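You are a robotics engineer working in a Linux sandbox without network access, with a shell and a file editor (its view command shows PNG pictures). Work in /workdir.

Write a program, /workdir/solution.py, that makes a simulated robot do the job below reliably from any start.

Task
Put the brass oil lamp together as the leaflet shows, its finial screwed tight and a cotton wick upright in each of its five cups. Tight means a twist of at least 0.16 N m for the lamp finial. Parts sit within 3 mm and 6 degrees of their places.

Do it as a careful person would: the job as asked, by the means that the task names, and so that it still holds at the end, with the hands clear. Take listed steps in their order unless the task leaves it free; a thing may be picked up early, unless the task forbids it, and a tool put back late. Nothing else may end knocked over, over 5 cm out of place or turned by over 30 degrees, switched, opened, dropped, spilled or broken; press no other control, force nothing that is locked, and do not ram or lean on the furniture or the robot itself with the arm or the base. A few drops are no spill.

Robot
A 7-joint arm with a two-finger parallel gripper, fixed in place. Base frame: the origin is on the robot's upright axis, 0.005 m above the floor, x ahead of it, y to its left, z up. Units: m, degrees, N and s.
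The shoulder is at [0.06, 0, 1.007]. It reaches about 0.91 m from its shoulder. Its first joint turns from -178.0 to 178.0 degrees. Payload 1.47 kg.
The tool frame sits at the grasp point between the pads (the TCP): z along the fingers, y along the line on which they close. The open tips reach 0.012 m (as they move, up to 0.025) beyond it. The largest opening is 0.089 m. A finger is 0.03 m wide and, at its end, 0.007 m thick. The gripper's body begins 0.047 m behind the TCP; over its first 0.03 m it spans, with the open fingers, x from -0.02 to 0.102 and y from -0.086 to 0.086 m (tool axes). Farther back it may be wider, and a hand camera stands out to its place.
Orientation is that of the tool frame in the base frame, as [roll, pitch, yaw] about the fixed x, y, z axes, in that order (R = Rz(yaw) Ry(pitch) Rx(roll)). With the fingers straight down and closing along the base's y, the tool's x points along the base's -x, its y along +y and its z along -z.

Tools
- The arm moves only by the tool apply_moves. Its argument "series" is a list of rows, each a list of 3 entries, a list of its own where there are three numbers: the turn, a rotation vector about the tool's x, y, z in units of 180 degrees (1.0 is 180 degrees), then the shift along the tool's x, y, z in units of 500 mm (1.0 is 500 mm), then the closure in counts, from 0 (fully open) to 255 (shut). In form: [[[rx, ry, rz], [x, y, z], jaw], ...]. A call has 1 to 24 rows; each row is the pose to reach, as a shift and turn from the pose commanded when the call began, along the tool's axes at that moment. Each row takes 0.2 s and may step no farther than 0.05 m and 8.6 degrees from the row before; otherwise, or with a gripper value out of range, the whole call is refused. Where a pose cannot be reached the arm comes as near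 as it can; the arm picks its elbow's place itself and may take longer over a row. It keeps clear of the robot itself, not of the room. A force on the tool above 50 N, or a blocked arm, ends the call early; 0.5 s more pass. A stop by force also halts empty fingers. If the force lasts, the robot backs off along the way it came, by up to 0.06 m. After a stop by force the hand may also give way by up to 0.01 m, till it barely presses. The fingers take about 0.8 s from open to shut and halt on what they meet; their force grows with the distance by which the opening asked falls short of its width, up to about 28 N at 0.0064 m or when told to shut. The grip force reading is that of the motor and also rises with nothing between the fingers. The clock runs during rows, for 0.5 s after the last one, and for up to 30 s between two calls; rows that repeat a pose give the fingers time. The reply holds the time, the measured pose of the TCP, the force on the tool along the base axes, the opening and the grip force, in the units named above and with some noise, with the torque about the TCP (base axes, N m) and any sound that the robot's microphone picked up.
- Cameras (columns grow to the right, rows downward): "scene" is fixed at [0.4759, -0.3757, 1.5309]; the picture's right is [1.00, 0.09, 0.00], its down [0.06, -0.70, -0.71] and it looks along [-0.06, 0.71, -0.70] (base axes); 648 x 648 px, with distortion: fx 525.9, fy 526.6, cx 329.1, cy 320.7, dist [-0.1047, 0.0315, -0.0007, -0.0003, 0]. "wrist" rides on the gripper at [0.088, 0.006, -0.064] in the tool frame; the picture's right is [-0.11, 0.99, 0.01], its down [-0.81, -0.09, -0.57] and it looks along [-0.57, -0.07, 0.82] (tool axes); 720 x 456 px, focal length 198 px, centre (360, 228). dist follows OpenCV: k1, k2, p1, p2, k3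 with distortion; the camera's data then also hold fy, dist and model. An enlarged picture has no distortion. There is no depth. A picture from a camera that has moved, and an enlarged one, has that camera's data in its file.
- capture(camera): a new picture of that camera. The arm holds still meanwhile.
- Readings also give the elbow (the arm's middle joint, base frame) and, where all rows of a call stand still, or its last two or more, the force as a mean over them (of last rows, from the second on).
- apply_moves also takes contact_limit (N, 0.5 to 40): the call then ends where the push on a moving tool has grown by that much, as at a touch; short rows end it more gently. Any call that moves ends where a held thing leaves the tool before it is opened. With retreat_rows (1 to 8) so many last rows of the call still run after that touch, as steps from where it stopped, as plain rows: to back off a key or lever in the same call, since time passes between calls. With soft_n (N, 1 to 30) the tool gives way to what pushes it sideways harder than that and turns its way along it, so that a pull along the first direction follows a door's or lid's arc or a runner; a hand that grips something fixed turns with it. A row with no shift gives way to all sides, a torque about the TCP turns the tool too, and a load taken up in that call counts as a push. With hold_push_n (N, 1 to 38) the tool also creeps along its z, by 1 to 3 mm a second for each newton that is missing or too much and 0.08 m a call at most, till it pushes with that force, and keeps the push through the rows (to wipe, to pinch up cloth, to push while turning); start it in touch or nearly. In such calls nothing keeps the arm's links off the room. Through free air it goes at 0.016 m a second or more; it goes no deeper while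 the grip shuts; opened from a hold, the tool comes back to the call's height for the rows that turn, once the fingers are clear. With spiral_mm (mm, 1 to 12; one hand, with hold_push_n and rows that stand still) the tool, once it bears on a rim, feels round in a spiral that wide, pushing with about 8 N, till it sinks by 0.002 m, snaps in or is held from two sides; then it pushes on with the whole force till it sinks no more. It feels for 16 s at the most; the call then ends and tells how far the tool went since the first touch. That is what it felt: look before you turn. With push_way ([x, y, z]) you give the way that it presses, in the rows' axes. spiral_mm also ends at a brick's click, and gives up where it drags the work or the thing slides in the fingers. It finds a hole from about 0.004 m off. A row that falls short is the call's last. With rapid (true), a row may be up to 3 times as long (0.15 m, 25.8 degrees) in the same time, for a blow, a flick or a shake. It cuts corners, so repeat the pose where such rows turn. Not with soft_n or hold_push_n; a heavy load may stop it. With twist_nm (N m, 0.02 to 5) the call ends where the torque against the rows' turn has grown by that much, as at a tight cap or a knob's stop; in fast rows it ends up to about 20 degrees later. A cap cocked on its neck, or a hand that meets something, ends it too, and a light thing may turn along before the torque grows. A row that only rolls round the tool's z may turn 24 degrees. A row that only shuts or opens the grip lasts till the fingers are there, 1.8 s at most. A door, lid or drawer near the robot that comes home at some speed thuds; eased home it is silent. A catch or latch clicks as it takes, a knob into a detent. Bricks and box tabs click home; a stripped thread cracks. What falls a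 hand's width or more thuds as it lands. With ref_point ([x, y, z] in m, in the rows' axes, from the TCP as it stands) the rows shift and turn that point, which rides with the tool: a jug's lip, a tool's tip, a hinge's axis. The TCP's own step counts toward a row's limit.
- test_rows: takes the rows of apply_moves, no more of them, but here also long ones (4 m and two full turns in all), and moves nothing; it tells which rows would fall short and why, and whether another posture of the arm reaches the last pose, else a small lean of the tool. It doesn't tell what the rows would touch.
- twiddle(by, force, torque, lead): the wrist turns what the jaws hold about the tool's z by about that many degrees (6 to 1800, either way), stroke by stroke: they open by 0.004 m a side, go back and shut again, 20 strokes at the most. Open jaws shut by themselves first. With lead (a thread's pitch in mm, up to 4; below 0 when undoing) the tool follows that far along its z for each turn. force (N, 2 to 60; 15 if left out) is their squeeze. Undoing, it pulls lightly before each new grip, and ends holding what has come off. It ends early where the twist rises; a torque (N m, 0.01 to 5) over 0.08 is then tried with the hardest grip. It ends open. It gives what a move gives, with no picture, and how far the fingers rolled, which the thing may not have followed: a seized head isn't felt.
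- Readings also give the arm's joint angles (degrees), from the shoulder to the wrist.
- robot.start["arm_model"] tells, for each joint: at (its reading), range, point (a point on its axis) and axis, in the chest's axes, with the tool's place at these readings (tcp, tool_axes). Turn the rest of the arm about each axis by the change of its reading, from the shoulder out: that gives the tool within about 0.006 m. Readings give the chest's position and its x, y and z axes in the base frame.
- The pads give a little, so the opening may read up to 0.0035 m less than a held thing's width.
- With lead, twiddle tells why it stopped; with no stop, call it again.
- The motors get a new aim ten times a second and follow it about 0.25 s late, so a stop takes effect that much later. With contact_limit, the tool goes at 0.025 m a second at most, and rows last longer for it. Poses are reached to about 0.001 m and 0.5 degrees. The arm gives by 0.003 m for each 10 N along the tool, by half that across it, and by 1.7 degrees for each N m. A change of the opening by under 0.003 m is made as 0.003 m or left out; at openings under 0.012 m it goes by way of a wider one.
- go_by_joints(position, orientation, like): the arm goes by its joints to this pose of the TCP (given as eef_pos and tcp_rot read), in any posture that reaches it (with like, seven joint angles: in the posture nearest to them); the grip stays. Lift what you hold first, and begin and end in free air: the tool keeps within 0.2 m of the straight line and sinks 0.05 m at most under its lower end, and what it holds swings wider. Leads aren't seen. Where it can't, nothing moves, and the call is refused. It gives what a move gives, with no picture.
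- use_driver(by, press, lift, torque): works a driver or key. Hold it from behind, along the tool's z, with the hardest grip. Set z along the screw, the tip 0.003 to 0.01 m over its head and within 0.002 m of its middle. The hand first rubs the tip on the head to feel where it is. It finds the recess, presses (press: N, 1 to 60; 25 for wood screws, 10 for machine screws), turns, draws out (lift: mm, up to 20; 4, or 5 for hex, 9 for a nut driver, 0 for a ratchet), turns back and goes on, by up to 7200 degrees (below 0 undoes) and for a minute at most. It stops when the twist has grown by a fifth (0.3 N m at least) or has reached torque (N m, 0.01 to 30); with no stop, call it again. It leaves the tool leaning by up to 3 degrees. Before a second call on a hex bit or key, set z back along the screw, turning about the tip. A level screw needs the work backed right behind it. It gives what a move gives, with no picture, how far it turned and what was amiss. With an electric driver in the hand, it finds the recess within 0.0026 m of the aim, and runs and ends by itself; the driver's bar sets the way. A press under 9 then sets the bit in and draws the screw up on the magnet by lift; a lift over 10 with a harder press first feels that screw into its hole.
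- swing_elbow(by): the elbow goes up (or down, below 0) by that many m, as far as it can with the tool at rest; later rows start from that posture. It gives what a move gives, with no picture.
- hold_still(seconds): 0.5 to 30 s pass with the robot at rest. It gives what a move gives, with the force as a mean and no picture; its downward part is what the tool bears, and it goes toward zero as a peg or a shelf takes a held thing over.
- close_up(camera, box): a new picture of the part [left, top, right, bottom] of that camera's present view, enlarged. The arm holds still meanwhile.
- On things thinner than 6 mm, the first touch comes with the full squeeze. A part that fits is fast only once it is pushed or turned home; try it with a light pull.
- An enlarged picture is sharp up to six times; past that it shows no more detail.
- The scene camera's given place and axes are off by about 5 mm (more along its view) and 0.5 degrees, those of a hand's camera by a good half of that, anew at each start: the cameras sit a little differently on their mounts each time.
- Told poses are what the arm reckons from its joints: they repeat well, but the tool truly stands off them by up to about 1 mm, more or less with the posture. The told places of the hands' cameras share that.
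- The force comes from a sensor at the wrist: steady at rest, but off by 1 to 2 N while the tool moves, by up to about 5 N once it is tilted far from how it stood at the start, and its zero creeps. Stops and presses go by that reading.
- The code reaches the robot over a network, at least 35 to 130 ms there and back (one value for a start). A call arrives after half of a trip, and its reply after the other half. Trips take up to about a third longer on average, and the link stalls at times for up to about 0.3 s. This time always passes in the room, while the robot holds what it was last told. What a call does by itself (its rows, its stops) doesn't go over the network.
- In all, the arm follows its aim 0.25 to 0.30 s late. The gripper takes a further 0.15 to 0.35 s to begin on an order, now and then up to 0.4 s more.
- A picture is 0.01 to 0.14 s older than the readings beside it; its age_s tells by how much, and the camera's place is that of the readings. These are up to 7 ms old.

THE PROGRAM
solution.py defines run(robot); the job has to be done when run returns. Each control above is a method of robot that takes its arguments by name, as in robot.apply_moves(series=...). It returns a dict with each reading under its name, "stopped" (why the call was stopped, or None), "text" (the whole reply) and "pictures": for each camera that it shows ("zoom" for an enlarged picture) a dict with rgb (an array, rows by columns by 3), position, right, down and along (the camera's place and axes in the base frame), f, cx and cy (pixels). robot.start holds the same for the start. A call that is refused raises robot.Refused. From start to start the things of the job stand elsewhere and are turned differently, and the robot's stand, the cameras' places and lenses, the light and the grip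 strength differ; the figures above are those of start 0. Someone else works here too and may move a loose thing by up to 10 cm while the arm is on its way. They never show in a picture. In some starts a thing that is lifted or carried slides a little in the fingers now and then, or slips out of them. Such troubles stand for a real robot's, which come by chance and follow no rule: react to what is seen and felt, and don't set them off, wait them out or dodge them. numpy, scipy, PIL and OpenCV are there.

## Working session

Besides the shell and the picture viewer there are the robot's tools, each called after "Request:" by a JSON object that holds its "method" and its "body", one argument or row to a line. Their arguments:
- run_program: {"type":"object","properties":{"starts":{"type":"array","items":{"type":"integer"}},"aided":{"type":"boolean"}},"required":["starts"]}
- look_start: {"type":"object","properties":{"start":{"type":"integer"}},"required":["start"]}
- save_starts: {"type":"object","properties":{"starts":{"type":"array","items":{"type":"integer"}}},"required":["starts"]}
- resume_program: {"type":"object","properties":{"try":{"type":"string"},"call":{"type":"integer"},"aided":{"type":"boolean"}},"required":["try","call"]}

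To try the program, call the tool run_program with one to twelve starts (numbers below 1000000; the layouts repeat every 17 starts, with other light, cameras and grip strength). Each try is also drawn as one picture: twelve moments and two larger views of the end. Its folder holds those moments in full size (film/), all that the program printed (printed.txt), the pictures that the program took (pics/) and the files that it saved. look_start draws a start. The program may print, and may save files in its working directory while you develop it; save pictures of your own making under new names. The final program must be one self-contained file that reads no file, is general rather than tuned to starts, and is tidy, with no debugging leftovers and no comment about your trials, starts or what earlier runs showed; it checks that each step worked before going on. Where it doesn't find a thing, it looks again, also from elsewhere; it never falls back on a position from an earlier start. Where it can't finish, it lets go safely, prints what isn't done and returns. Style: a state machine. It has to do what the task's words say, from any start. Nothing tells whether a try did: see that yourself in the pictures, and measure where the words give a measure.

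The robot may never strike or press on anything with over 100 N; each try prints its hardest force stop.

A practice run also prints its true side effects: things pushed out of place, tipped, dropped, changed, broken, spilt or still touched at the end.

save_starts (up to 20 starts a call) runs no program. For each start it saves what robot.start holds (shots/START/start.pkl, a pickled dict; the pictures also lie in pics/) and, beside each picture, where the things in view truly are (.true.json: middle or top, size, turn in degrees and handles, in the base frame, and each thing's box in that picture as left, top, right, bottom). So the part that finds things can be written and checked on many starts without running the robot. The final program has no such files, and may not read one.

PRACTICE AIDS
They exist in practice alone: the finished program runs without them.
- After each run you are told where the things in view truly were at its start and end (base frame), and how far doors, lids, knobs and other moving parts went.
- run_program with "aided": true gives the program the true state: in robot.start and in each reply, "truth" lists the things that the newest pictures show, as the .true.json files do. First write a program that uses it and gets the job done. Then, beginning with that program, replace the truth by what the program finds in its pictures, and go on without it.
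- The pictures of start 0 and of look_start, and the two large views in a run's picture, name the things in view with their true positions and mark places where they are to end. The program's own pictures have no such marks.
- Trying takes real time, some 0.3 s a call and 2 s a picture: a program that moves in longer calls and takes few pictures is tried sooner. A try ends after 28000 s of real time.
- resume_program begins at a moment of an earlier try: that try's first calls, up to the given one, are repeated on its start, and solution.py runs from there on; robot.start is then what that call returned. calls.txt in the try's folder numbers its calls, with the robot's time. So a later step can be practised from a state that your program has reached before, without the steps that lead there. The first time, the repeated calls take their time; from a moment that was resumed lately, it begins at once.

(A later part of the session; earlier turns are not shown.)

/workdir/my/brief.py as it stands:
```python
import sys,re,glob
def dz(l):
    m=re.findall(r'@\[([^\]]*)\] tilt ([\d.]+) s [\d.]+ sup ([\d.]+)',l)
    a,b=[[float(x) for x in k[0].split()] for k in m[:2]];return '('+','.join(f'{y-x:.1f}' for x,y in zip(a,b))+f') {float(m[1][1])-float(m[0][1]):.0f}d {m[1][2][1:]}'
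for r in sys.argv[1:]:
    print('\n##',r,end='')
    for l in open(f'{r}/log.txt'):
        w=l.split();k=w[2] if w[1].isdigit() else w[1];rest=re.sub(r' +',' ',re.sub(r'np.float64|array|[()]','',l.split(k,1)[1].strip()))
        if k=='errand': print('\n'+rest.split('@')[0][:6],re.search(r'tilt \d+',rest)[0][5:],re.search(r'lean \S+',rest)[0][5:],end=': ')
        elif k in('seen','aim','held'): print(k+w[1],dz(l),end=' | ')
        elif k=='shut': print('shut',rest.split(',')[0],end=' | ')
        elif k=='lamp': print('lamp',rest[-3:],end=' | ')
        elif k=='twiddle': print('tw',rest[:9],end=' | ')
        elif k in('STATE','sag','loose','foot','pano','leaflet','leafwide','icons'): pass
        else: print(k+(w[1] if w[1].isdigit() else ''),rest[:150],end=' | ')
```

Request:
{"method": "run_program", "body": {
  "starts": [1,2,3,4,5,9,11,13]
}}

```text
start 1: the program ran to its end; ended at 975 s after 678 calls; force stops 0; side effects: none; picture: runs/028_start1/film.png
truly, at the start (base frame, m): lamp foot middle [0.346, 0.354, 0.853], turned 43.0 degrees; lamp bell middle [0.157, 0.659, 0.766], turned 75.0 degrees; wide lamp collar middle [0.107, 0.401, 0.756], turned -131.0 degrees; lamp vase middle [0.23, 0.555, 0.777], turned 11.0 degrees; narrow lamp collar middle [0.154, 0.543, 0.756], turned -178.0 degrees; lamp neck middle [0.171, 0.418, 0.764], turned -47.0 degrees; lamp oil dish middle [0.605, 0.265, 0.767], turned -10.0 degrees; cotton wick middle [0.494, 0.297, 0.763], turned 100.0 degrees; cotton wick middle [0.496, 0.09, 0.763], turned 82.0 degrees; cotton wick middle [0.563, 0.128, 0.763], turned 35.0 degrees; cotton wick middle [0.444, 0.153, 0.763], turned -91.0 degrees; cotton wick middle [0.547, 0.168, 0.763], turned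 -95.0 degrees; lamp finial middle [0.009, 0.585, 0.763], turned 126.0 degrees; lamp stem board middle [0.158, 0.575, 0.742], turned -46.0 degrees
truly, at the end (base frame, m): lamp foot middle [0.346, 0.354, 0.853], turned 43.0 degrees; lamp bell middle [0.346, 0.354, 0.784], turned 100.0 degrees; wide lamp collar middle [0.346, 0.354, 0.809], turned -167.0 degrees; lamp vase middle [0.346, 0.353, 0.845], turned -1.0 degrees; narrow lamp collar middle [0.346, 0.354, 0.881], turned 157.0 degrees; lamp neck middle [0.347, 0.354, 0.904], turned -47.0 degrees; lamp oil dish middle [0.345, 0.359, 0.938], turned 18.0 degrees; cotton wick middle [0.396, 0.388, 0.949], turned 111.0 degrees; cotton wick middle [0.33, 0.41, 0.949], turned 171.0 degrees; cotton wick middle [0.329, 0.299, 0.949], turned 67.0 degrees; cotton wick middle [0.289, 0.354, 0.949], turned -102.0 degrees; cotton wick middle [0.395, 0.318, 0.949], turned -69.0 degrees; lamp finial middle [0.346, 0.354, 0.984], turned 24.0 degrees
Setback: the fingers missed the finial.
The lamp is put together.

start 2: the program ran to its end; ended at 1112 s after 768 calls; force stops 0; side effects: none; picture: runs/028_start2/film.png
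truly, at the start (base frame, m): lamp foot middle [0.492, 0.051, 0.847], turned -136.0 degrees; lamp bell middle [0.579, 0.328, 0.769], turned -169.0 degrees; wide lamp collar middle [0.305, 0.263, 0.761], turned -169.0 degrees; lamp vase middle [0.365, 0.221, 0.779], turned -171.0 degrees; narrow lamp collar middle [0.27, 0.347, 0.749], turned -174.0 degrees; lamp neck middle [0.524, 0.418, 0.768], turned -13.0 degrees; lamp oil dish middle [0.531, -0.175, 0.77], turned -4.0 degrees; cotton wick middle [0.359, -0.085, 0.755], turned -46.0 degrees; cotton wick middle [0.343, -0.229, 0.767], turned -44.0 degrees; cotton wick middle [0.444, -0.283, 0.767], turned 168.0 degrees; cotton wick middle [0.302, -0.107, 0.748], turned -166.0 degrees; cotton wick middle [0.517, -0.286, 0.767], turned 30.0 degrees; lamp finial middle [0.404, 0.398, 0.767], turned -133.0 degrees; lamp wick board middle [0.471, -0.223, 0.748], turned -81.0 degrees; oil lamp leaflet middle [0.751, 0.018, 0.869], turned -92.0 degrees
truly, at the end (base frame, m): lamp foot middle [0.492, 0.051, 0.847], turned -136.0 degrees; lamp bell middle [0.492, 0.051, 0.785], turned -125.0 degrees; wide lamp collar middle [0.492, 0.051, 0.808], turned 143.0 degrees; lamp vase middle [0.492, 0.051, 0.84], turned 152.0 degrees; narrow lamp collar middle [0.491, 0.051, 0.873], turned 116.0 degrees; lamp neck middle [0.492, 0.05, 0.894], turned -13.0 degrees; lamp oil dish middle [0.487, 0.052, 0.924], turned 78.0 degrees; cotton wick middle [0.486, 0.102, 0.934], turned 121.0 degrees; cotton wick middle [0.466, 0.006, 0.934], turned 38.0 degrees; cotton wick middle [0.527, 0.011, 0.934], turned 155.0 degrees; cotton wick middle [0.539, 0.073, 0.934], turned -93.0 degrees; cotton wick middle [0.441, 0.062, 0.934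], turned 55.0 degrees; lamp finial middle [0.492, 0.051, 0.965], turned -44.0 degrees; lamp wick board middle [0.471, -0.223, 0.748], turned -81.0 degrees
Setback: go_by_joints was refused: it found no way there; nothing moved.
Setback: go_by_joints was refused: it found no way there; nothing moved.
The lamp is put together.

start 3: the program did not end by itself; ended at 53 s after 91 calls; force stops 0; side effects: none; picture: runs/028_start3/film.png
truly, at the start (base frame, m): lamp foot middle [0.335, 0.369, 0.854], turned 31.0 degrees; lamp bell middle [0.173, 0.618, 0.776], turned 174.0 degrees; wide lamp collar middle [0.161, 0.466, 0.767], turned -127.0 degrees; lamp vase middle [0.333, 0.679, 0.765], turned 148.0 degrees; narrow lamp collar middle [0.192, 0.724, 0.767], turned -69.0 degrees; lamp neck middle [0.076, 0.611, 0.774], turned -77.0 degrees; lamp oil dish middle [0.567, 0.191, 0.777], turned -1.0 degrees; cotton wick middle [0.429, 0.272, 0.761], turned 44.0 degrees; cotton wick middle [0.418, 0.023, 0.774], turned -27.0 degrees; cotton wick middle [0.5, -0.007, 0.774], turned -42.0 degrees; cotton wick middle [0.315, 0.121, 0.761], turned 19.0 degrees; cotton wick middle [0.425, 0.102, 0.774], turned -147.0 degrees; lamp finial middle [0.045, 0.478, 0.774], turned 150.0 degrees; lamp stem board middle [0.151, 0.545, 0.754], turned -54.0 degrees; oil lamp leaflet middle [0.518, 0.537, 0.88], turned -48.0 degrees
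truly, at the end (base frame, m): lamp foot middle [0.335, 0.369, 0.854], turned 31.0 degrees; lamp bell middle [0.173, 0.618, 0.776], turned 174.0 degrees; wide lamp collar middle [0.161, 0.466, 0.767], turned -127.0 degrees; lamp vase middle [0.333, 0.679, 0.765], turned 148.0 degrees; narrow lamp collar middle [0.192, 0.724, 0.767], turned -69.0 degrees; lamp neck middle [0.076, 0.611, 0.774], turned -77.0 degrees; lamp oil dish middle [0.567, 0.191, 0.777], turned -1.0 degrees; cotton wick middle [0.429, 0.272, 0.761], turned 44.0 degrees; cotton wick middle [0.418, 0.023, 0.774], turned -27.0 degrees; cotton wick middle [0.5, -0.007, 0.774], turned -42.0 degrees; cotton wick middle [0.315, 0.121, 0.761], turned 19.0 degrees; cotton wick middle [0.425, 0.102, 0.774], turned -147.0 degrees; lamp finial middle [0.045, 0.478, 0.774], turned 150.0 degrees; lamp stem board middle [0.151, 0.545, 0.754], turned -54.0 degrees

start 4: the program ran to its end; ended at 1863 s after 2326 calls; force stops 0; side effects: samai finial on the floor; picture: runs/028_start4/film.png
truly, at the start (base frame, m): lamp foot middle [0.458, 0.007, 0.843], turned 64.0 degrees; lamp bell middle [0.495, 0.418, 0.764], turned 64.0 degrees; wide lamp collar middle [0.464, 0.262, 0.755], turned 121.0 degrees; lamp vase middle [0.401, 0.364, 0.774], turned 96.0 degrees; narrow lamp collar middle [0.617, 0.356, 0.755], turned 60.0 degrees; lamp neck middle [0.391, 0.423, 0.762], turned 35.0 degrees; lamp oil dish middle [0.475, -0.186, 0.765], turned 177.0 degrees; cotton wick middle [0.444, -0.11, 0.762], turned -39.0 degrees; cotton wick middle [0.247, -0.091, 0.743], turned 84.0 degrees; cotton wick middle [0.335, -0.277, 0.762], turned 17.0 degrees; cotton wick middle [0.284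, -0.16, 0.762], turned 160.0 degrees; cotton wick middle [0.372, -0.255, 0.762], turned 151.0 degrees; lamp finial middle [0.309, 0.273, 0.762], turned -145.0 degrees; lamp stem board middle [0.469, 0.32, 0.742], turned -87.0 degrees; oil lamp leaflet middle [0.752, 0.045, 0.862], turned -86.0 degrees; lamp wick board middle [0.409, -0.219, 0.742], turned -96.0 degrees
truly, at the end (base frame, m): lamp foot middle [0.459, 0.007, 0.843], turned 64.0 degrees; lamp bell middle [0.459, 0.007, 0.78], turned -44.0 degrees; wide lamp collar middle [0.458, 0.006, 0.803], turned 97.0 degrees; lamp vase middle [0.459, 0.006, 0.836], turned 36.0 degrees; narrow lamp collar middle [0.458, 0.007, 0.869], turned 24.0 degrees; lamp neck middle [0.459, 0.007, 0.89], turned -13.0 degrees; lamp oil dish middle [0.464, 0.005, 0.921], turned -102.0 degrees; cotton wick middle [0.444, -0.11, 0.762], turned -39.0 degrees; cotton wick middle [0.247, -0.091, 0.743], turned 84.0 degrees; cotton wick middle [0.335, -0.277, 0.762], turned 17.0 degrees; cotton wick middle [0.284, -0.16, 0.762], turned 160.0 degrees; cotton wick middle [0.372, -0.255, 0.762], turned 151.0 degrees; napkin middle [0.321, -0.661, 0.75], its own corners [[0.369, -0.613, 0.736], [0.391, -0.702, 0.765], [0.348, -0.772, 0.736], [0.21, -0.584, 0.736]], 38% lying open
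Setback: the finial isn't where it was.
Setback: the finial isn't to be seen.
Setback: the finial isn't where it was.
Setback: the finial isn't where it was.
Setback: the finial isn't to be seen.
Setback: the finial isn't to be seen.
Setback: the finial isn't where it was.
Setback: the finial isn't to be seen.
Setback: the finial isn't to be seen.
Setback: the finial isn't where it was.
Setback: the finial isn't to be seen.
Setback: the finial isn't to be seen.
Not done: the finial isn't in its place; the wick isn't in its place; the wick isn't in its place; the wick isn't in its place; the wick isn't in its place; the wick isn't in its place.

start 5: the program ran to its end; ended at 641 s after 704 calls; force stops 0; side effects: none; picture: runs/028_start5/film.png
truly, at the start (base frame, m): lamp foot middle [0.298, 0.388, 0.858], turned -131.0 degrees; lamp bell middle [0.205, 0.685, 0.772], turned 83.0 degrees; wide lamp collar middle [0.02, 0.624, 0.762], turned 107.0 degrees; lamp vase middle [0.135, 0.769, 0.783], turned 100.0 degrees; narrow lamp collar middle [0.001, 0.562, 0.759], turned -151.0 degrees; lamp neck middle [0.17, 0.583, 0.77], turned 2.0 degrees; lamp oil dish middle [0.601, 0.277, 0.773], turned 8.0 degrees; cotton wick middle [0.458, 0.215, 0.77], turned 8.0 degrees; cotton wick middle [0.578, 0.055, 0.77], turned 31.0 degrees; cotton wick middle [0.615, 0.06, 0.77], turned 153.0 degrees; cotton wick middle [0.536, 0.194, 0.77], turned 161.0 degrees; cotton wick middle [0.575, 0.147, 0.77], turned -166.0 degrees; lamp finial middle [0.376, 0.638, 0.754], turned 78.0 degrees; lamp stem board middle [0.167, 0.626, 0.749], turned -38.0 degrees
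truly, at the end (base frame, m): lamp foot middle [0.298, 0.388, 0.858], turned -131.0 degrees; lamp bell middle [0.298, 0.387, 0.79], turned 131.0 degrees; wide lamp collar middle [0.298, 0.388, 0.815], turned 35.0 degrees; lamp vase middle [0.298, 0.388, 0.85], turned 51.0 degrees; narrow lamp collar middle [0.298, 0.388, 0.886], turned 147.0 degrees; lamp neck middle [0.298, 0.388, 0.909], turned 2.0 degrees; lamp oil dish middle [0.295, 0.391, 0.942], turned 54.0 degrees; cotton wick middle [0.458, 0.215, 0.77], turned 8.0 degrees; cotton wick middle [0.578, 0.055, 0.77], turned 31.0 degrees; cotton wick middle [0.615, 0.06, 0.77], turned 153.0 degrees; cotton wick middle [0.536, 0.194, 0.77], turned 161.0 degrees; cotton wick middle [0.575, 0.147, 0.77], turned -166.0 degrees; lamp finial middle [0.352, 0.642, 0.754], turned 167.0 degrees
Setback: the finial can't be gripped.
Setback: the finial can't be gripped.
Setback: the finial can't be gripped.
Setback: the finial can't be gripped.
Setback: the finial can't be gripped.
Setback: the finial can't be gripped.
Setback: the finial can't be gripped.
Setback: the finial can't be gripped.
Setback: the finial can't be gripped.
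Setback: the finial can't be gripped.
Setback: the finial can't be gripped.
Not done: the finial isn't in its place; the wick isn't in its place; the wick isn't in its place; the wick isn't in its place; the wick isn't in its place; the wick isn't in its place.

start 9: the program ran to its end; ended at 996 s after 737 calls; force stops 0; side effects: none; picture: runs/028_start9/film.png
truly, at the start (base frame, m): lamp foot middle [0.339, 0.352, 0.862], turned 110.0 degrees; lamp bell middle [0.371, 0.624, 0.769], turned -141.0 degrees; wide lamp collar middle [0.252, 0.546, 0.759], turned -60.0 degrees; lamp vase middle [0.291, 0.602, 0.78], turned -161.0 degrees; narrow lamp collar middle [0.327, 0.719, 0.759], turned 31.0 degrees; lamp neck middle [0.111, 0.58, 0.767], turned 128.0 degrees; lamp oil dish middle [0.568, 0.215, 0.77], turned -168.0 degrees; cotton wick middle [0.505, 0.292, 0.755], turned 141.0 degrees; cotton wick middle [0.479, 0.149, 0.766], turned 30.0 degrees; cotton wick middle [0.561, 0.046, 0.766], turned -66.0 degrees; cotton wick middle [0.678, 0.242, 0.766], turned -102.0 degrees; cotton wick middle [0.582, 0.066, 0.766], turned -174.0 degrees; lamp finial middle [0.204, 0.687, 0.766], turned 65.0 degrees; lamp stem board middle [0.248, 0.587, 0.745], turned -61.0 degrees
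truly, at the end (base frame, m): lamp foot middle [0.338, 0.352, 0.862], turned 110.0 degrees; lamp bell middle [0.338, 0.352, 0.79], turned -177.0 degrees; wide lamp collar middle [0.338, 0.352, 0.817], turned -108.0 degrees; lamp vase middle [0.338, 0.352, 0.854], turned -125.0 degrees; narrow lamp collar middle [0.338, 0.352, 0.892], turned 31.0 degrees; lamp neck middle [0.338, 0.352, 0.916], turned 81.0 degrees; lamp oil dish middle [0.342, 0.348, 0.952], turned -138.0 degrees; cotton wick middle [0.38, 0.306, 0.963], turned 157.0 degrees; cotton wick middle [0.278, 0.364, 0.963], turned 29.0 degrees; cotton wick middle [0.331, 0.413, 0.963], turned -17.0 degrees; cotton wick middle [0.307, 0.299, 0.963], turned -91.0 degrees; cotton wick middle [0.393, 0.378, 0.963], turned -124.0 degrees; lamp finial middle [0.338, 0.352, 0.999], turned -116.0 degrees
Setback: something is in the way of the bell.
Setback: go_by_joints was refused: it found no way there; nothing moved.
Setback: the fingers missed the wick.
The lamp is put together.

start 11: the program ran to its end; ended at 360 s after 314 calls; force stops 0; side effects: none; picture: runs/028_start11/film.png
truly, at the start (base frame, m): lamp foot middle [0.425, -0.127, 0.844], turned -117.0 degrees; lamp bell middle [0.43, 0.259, 0.765], turned 120.0 degrees; wide lamp collar middle [0.278, 0.174, 0.75], turned 76.0 degrees; lamp vase middle [0.51, 0.195, 0.775], turned -173.0 degrees; narrow lamp collar middle [0.558, 0.074, 0.756], turned 108.0 degrees; lamp neck middle [0.354, 0.187, 0.763], turned 143.0 degrees; lamp oil dish middle [0.506, -0.474, 0.766], turned 178.0 degrees; cotton wick middle [0.398, -0.279, 0.762], turned -105.0 degrees; cotton wick middle [0.554, -0.314, 0.762], turned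 -87.0 degrees; cotton wick middle [0.394, -0.387, 0.762], turned 173.0 degrees; cotton wick middle [0.261, -0.353, 0.762], turned -143.0 degrees; cotton wick middle [0.312, -0.456, 0.762], turned 8.0 degrees; lamp finial middle [0.338, 0.121, 0.762], turned 111.0 degrees; oil lamp leaflet middle [0.716, -0.121, 0.861], turned -107.0 degrees; lamp wick board middle [0.406, -0.376, 0.742], turned -107.0 degrees; lamp stem board middle [0.449, 0.154, 0.742], turned -92.0 degrees
truly, at the end (base frame, m): lamp foot middle [0.425, -0.127, 0.844], turned -117.0 degrees; lamp bell middle [0.43, 0.259, 0.765], turned 120.0 degrees; wide lamp collar middle [0.278, 0.174, 0.75], turned 76.0 degrees; lamp vase middle [0.51, 0.195, 0.775], turned -173.0 degrees; narrow lamp collar middle [0.558, 0.074, 0.756], turned 108.0 degrees; lamp neck middle [0.354, 0.187, 0.763], turned 143.0 degrees; lamp oil dish middle [0.506, -0.474, 0.766], turned 178.0 degrees; cotton wick middle [0.398, -0.279, 0.762], turned -105.0 degrees; cotton wick middle [0.554, -0.314, 0.762], turned -87.0 degrees; cotton wick middle [0.394, -0.387, 0.762], turned 173.0 degrees; cotton wick middle [0.261, -0.353, 0.762], turned -143.0 degrees; cotton wick middle [0.312, -0.456, 0.762], turned 8.0 degrees; lamp finial middle [0.338, 0.121, 0.762], turned 111.0 degrees; oil lamp leaflet middle [0.716, -0.121, 0.861], turned -107.0 degrees
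Setback: go_by_joints was refused: it found no way there; nothing moved.
Setback: go_by_joints was refused: it found no way there; nothing moved.
Setback: go_by_joints was refused: it found no way there; nothing moved.
Setback: go_by_joints was refused: it found no way there; nothing moved.
Setback: go_by_joints was refused: it found no way there; nothing moved.
Setback: go_by_joints was refused: it found no way there; nothing moved.
Setback: go_by_joints was refused: it found no way there; nothing moved.
Setback: go_by_joints was refused: it found no way there; nothing moved.
Setback: go_by_joints was refused: it found no way there; nothing moved.
Setback: go_by_joints was refused: it found no way there; nothing moved.
Setback: go_by_joints was refused: it found no way there; nothing moved.
Setback: go_by_joints was refused: it found no way there; nothing moved.
Not done: the bell isn't in its place; the wide collar isn't in its place; the vase isn't in its place; the narrow collar isn't in its place; the neck isn't in its place; the oil dish isn't in its place; the finial isn't in its place; the wick isn't in its place; the wick isn't in its place; the wick isn't in its place; the wick isn't in its place; the wick isn't in its place.

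start 13: the program ran to its end; ended at 250 s after 206 calls; force stops 0; side effects: none; picture: runs/028_start13/film.png
truly, at the start (base frame, m): lamp foot middle [0.431, 0.458, 0.863], turned -85.0 degrees; lamp bell middle [0.097, 0.531, 0.771], turned -140.0 degrees; wide lamp collar middle [0.167, 0.592, 0.766], turned -31.0 degrees; lamp vase middle [0.218, 0.484, 0.787], turned 23.0 degrees; narrow lamp collar middle [0.322, 0.647, 0.766], turned -160.0 degrees; lamp neck middle [0.312, 0.757, 0.774], turned 122.0 degrees; lamp oil dish middle [0.66, 0.298, 0.777], turned -6.0 degrees; cotton wick middle [0.484, 0.252, 0.761], turned -165.0 degrees; cotton wick middle [0.582, 0.212, 0.773], turned -139.0 degrees; cotton wick middle [0.62, 0.116, 0.773], turned 23.0 degrees; cotton wick middle [0.456, 0.172, 0.773], turned 179.0 degrees; cotton wick middle [0.692, 0.164, 0.773], turned 77.0 degrees; lamp finial middle [0.25, 0.765, 0.773], turned 50.0 degrees; lamp wick board middle [0.626, 0.183, 0.752], turned -50.0 degrees; oil lamp leaflet middle [0.662, 0.626, 0.871], turned -58.0 degrees
truly, at the end (base frame, m): lamp foot middle [0.431, 0.458, 0.863], turned -85.0 degrees; lamp bell middle [0.097, 0.531, 0.771], turned -140.0 degrees; wide lamp collar middle [0.167, 0.592, 0.766], turned -31.0 degrees; lamp vase middle [0.218, 0.484, 0.787], turned 23.0 degrees; narrow lamp collar middle [0.322, 0.647, 0.766], turned -160.0 degrees; lamp neck middle [0.312, 0.757, 0.774], turned 122.0 degrees; lamp oil dish middle [0.66, 0.298, 0.777], turned -6.0 degrees; cotton wick middle [0.484, 0.252, 0.761], turned -165.0 degrees; cotton wick middle [0.582, 0.212, 0.773], turned -139.0 degrees; cotton wick middle [0.62, 0.116, 0.773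], turned 23.0 degrees; cotton wick middle [0.456, 0.172, 0.773], turned 179.0 degrees; cotton wick middle [0.692, 0.164, 0.773], turned 77.0 degrees; lamp finial middle [0.25, 0.765, 0.773], turned 50.0 degrees; oil lamp leaflet middle [0.662, 0.626, 0.871], turned -58.0 degrees
Setback: a pose is out of reach.
Setback: a pose is out of reach.
Setback: a pose is out of reach.
Setback: a pose is out of reach.
Setback: a pose is out of reach.
Setback: a pose is out of reach.
Setback: a pose is out of reach.
Setback: a pose is out of reach.
Setback: a pose is out of reach.
Setback: a pose is out of reach.
Setback: a pose is out of reach.
Setback: a pose is out of reach.
While withdrawing: a pose is out of reach.
Not done: the bell isn't in its place; the wide collar isn't in its place; the vase isn't in its place; the narrow collar isn't in its place; the neck isn't in its place; the oil dish isn't in its place; the finial isn't in its place; the wick isn't in its place; the wick isn't in its place; the wick isn't in its place; the wick isn't in its place; the wick isn't in its place.
```

```bash
cd /workdir; echo "== 3"; tail -3 runs/028_start3/log.txt | cut -c1-200; cat runs/028_start3/printed.txt | tail; tail -2 runs/028_start3/calls.txt; echo "== 11"; grep -v STATE runs/028_start11/log.txt | head -9 | cut -c1-200; echo "== 13"; grep -v STATE runs/028_start13/log.txt | head -5 | cut -c1-200; echo "== refusals"; grep -h -B1 -A1 "refused (" runs/028_start{1,2,4,5,9}/log.txt | tr -s ' ' | cut -c1-260 | head -40; free -m
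```

```text
== 3
[40s]  STATE ('search', 29.6)
[65s] 8 pano (array([0.51, 0.14, 0.75]), 0.3)
[91s] 9 pano (array([0.15, 0.54, 0.75]), 0.3)
90 53.1 s close_up
91 53.2 s close_up
== 11
[9s] 1 foot foot@[ 429.2 -128.4  846.6] tilt 0.1 s 0.931 sup 0.79
[15s] 2 foot foot@[ 424.4 -126.8  845.5] tilt 0.1 s 0.932 sup 0.80
[19s] 3 foot foot@[ 420.2 -135.5  846.4] tilt 0.2 s 0.926 sup 0.82
[25s] 4 foot foot@[ 421.  -128.5  850.2] tilt 0.2 s 0.916 sup 0.83
[32s] 5 foot foot@[ 422.5 -122.   848.3] tilt 0.1 s 0.923 sup 0.83
[32s]  refused (array([ 22.,   9.,   3.,  92., -32., 109., 132.]), array([-20., -54.,  -0., 159.,   3.,  23.,  -4.]))
[37s]  SETBACK go_by_joints was refused: it found no way there; nothing moved
[43s] 6 foot foot@[ 425.8 -125.2  846.6] tilt 0.0 s 0.937 sup 0.79
[48s] 7 foot foot@[ 426.9 -123.4  849.2] tilt 0.1 s 0.933 sup 0.79
== 13
[7s] 1 foot foot@[433.  454.8 863.3] tilt 0.2 s 1.021 sup 0.75
[13s] 2 foot foot@[426.1 457.  863.3] tilt 0.5 s 1.016 sup 0.76
[18s] 3 foot foot@[429.5 455.9 861.4] tilt 0.4 s 1.020 sup 0.82
[24s] 4 foot foot@[429.4 461.  863.7] tilt 0.4 s 1.021 sup 0.80
[24s]  SETBACK a pose is out of reach
== refusals
[771s] STATE ('deliver', 492.3)
[778s] refused (array([ 90., 15., 3., 95., 35., 25., -32.]), array([ 88., 4., 0., 138., 85., -73., -40.]))
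[795s] 39 aim foot@[346.5 354.3 853. ] tilt 0.0 s 1.031 sup 0.77 | lamp@[345.9 353.9 853.1] tilt 0.0 s 1.031 sup 0.60
--
[739s] STATE ('deliver', 479.1)
[742s] refused (array([ 70., -12., -6., 144., 57., -20., -48.]), array([ 23., 1., 0., 103., -26., 91., -60.]))
[743s] SETBACK go_by_joints was refused: it found no way there; nothing moved
--
[743s] STATE ('deliver', 481.1)
[743s] refused (array([ 70., -12., -6., 144., 57., -20., -48.]), array([ 23., 1., 0., 103., -26., 91., -60.]))
[743s] SETBACK go_by_joints was refused: it found no way there; nothing moved
--
[1516s] STATE ('inspect', 903.3)
[1517s] refused (array([-113., -70., 109., 65., -30., 115., 96.]), array([ 36., -21., 0., 117., 0., 81., -0.]))
[1539s] 52 lamp foot@[491.6 50.1 847.5] tilt 0.0 s 0.926 sup 0.71
--
[768s] STATE ('deliver', 502.5)
[774s] refused (array([ 19., 5., -4., 105., -39., 25., 68.]), array([ 14., 5., 0., 132., -90., -77., 42.]))
[781s] SETBACK go_by_joints was refused: it found no way there; nothing moved
               total        used        free      shared  buff/cache   available
Mem:            3984         295        3764          13          97        3689
Swap:              0           0           0
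```

```bash
cd /workdir && sed -i "s/'leafwide','icons'/'leafwide','icons','confirm','missing'/" my/brief.py; python3 my/brief.py runs/028_start4 | grep -E "^finial" | cut -c1-420 | head -3; python3 my/brief.py runs/028_start5 | tail -2 | cut -c1-900; echo; grep -E "errand fin|seen fin" runs/028_start4/log.txt | tr -s ' '| cut -c1-200 | head -6; grep loose runs/028_start5/log.txt | tr '|' '\n' | grep finial | head -4
```

```text
finial 90 70: seen34 (1.5,0.7,0.1) -0d .10 | SETBACK the finial isn't where it was | lamp .71 | SETBACK the finial isn't to be seen | lamp .71 | SETBACK the finial isn't where it was | lamp .70 | 
finial 60 -30: seen51 (-2.1,0.5,0.0) 0d .11 | SETBACK the finial isn't where it was | lamp .71 | SETBACK the finial isn't to be seen | lamp .71 | SETBACK the finial isn't to be seen | lamp .71 | 
finial 67 80: seen72 (-2.2,-0.2,0.0) 0d .15 | SETBACK the finial isn't where it was | lamp .71 | SETBACK the finial isn't to be seen | lamp .70 | SETBACK the finial isn't to be seen | lamp .70 | 
neck 0 -30: seen26 (0.3,0.0,0.3) 0d .94 | shut -0.4 | aim27 (0.3,-0.1,0.1) 0d .86 | held28 (0.2,-0.1,-0.4) 0d .80 | lamp .73 | 
oil di 0 0: seen30 (0.0,0.1,0.5) 0d .71 | shut -0.1 | aim31 (0.1,0.0,-0.5) 0d .65 | held32 (0.3,-0.1,-0.5) 0d .68 | stop 7.0, 4.1, [-0.01, 0.09, 0.1 ] | stop 7.0, 4.0, [-0.07, -0.04, 0.02] | lamp .61 | stroke34 [-0.27, 0.3 , -1.78], [-43.08, -1.72, 0. ], [-0.3 , 0.48, 0.41] | pressed [-0.44 0.47 2.38] | stroked35 None, [-0.47, 0.03, 2.91] | SETBACK the finial can't be gripped | lamp .70 | SETBACK the finial can't be gripped | lamp .70 | SETBACK the finial can't be gripped | lamp .70 | SETBACK the finial can't be gripped | lamp .70 | SETBACK the finial can't be gripped | lamp .70 | SETBACK the finial can't be gripped | lamp .70 | SETBACK the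 finial can't be gripped | lamp .70 | SETBACK the finial can't be gripped | lamp .70 | SETBACK the finial can't be gripped | lamp .70 | SETBACK the finial can't be gripped | lamp .70 | SETBACK the finial can't be gripped | 

[642s] errand finial@[309.8 273.3 760.5] tilt 90.3 s 0.943 sup 0.70 lean 70 at [-21.97 -0. 26.67] w 26.9 cost 1.9 2.7 2.0 to [458.7 6.62 938.56] [ 67. -30. 0. 136. -32. 71. -144.] [ 43. 4. 0. 136. 104
[649s] 34 seen finial@[309.8 273.3 760.5] tilt 90.3 s 0.943 sup 0.70 | finial@[311.3 274. 760.6] tilt 90.1 s 0.943 sup 0.10
[1206s] errand finial@[234.5 151.5 756.3] tilt 60.2 s 0.943 sup 0.38 lean -30 at [ 2.37 -0. 30.84] w 26.9 cost 1.2 4.0 1.4 to [459.01 6.56 938.56] [ 76. -25. 0. 133. 148. -76. -96.] [ 19. -8. 0. 114. 
[1222s] 51 seen finial@[234.5 151.5 756.3] tilt 60.2 s 0.943 sup 0.38 | finial@[232.4 152. 756.3] tilt 60.2 s 0.943 sup 0.11
[1915s] errand finial@[ 254. -670.7 754.2] tilt 67.3 s 0.943 sup 0.37 lean 80 at [-22.54 -0. 19.02] w 26.9 cost 1.4 0.4 2.4 to [458.91 6.67 938.56] [-70. 36. -0. 56. -10. 75. -4.] [ 44. -2. 0. 151. 87
[1940s] 72 seen finial@[ 254. -670.7 754.2] tilt 67.3 s 0.943 sup 0.37 | finial@[ 251.8 -670.9 754.2] tilt 67.4 s 0.943 sup 0.15
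[183s]  loose finial@[375.2 637.6 754.4] tilt 108.4 s 1.012 sup 0.72 
 finial@[350.8 641.5 754.4] tilt 108.3 s 1.012 sup 0.69
 finial@[350.8 641.5 754.4] tilt 108.3 s 1.012 sup 0.69 
 finial@[350.8 641.5 754.4] tilt 108.3 s 1.012 sup 0.69 
```

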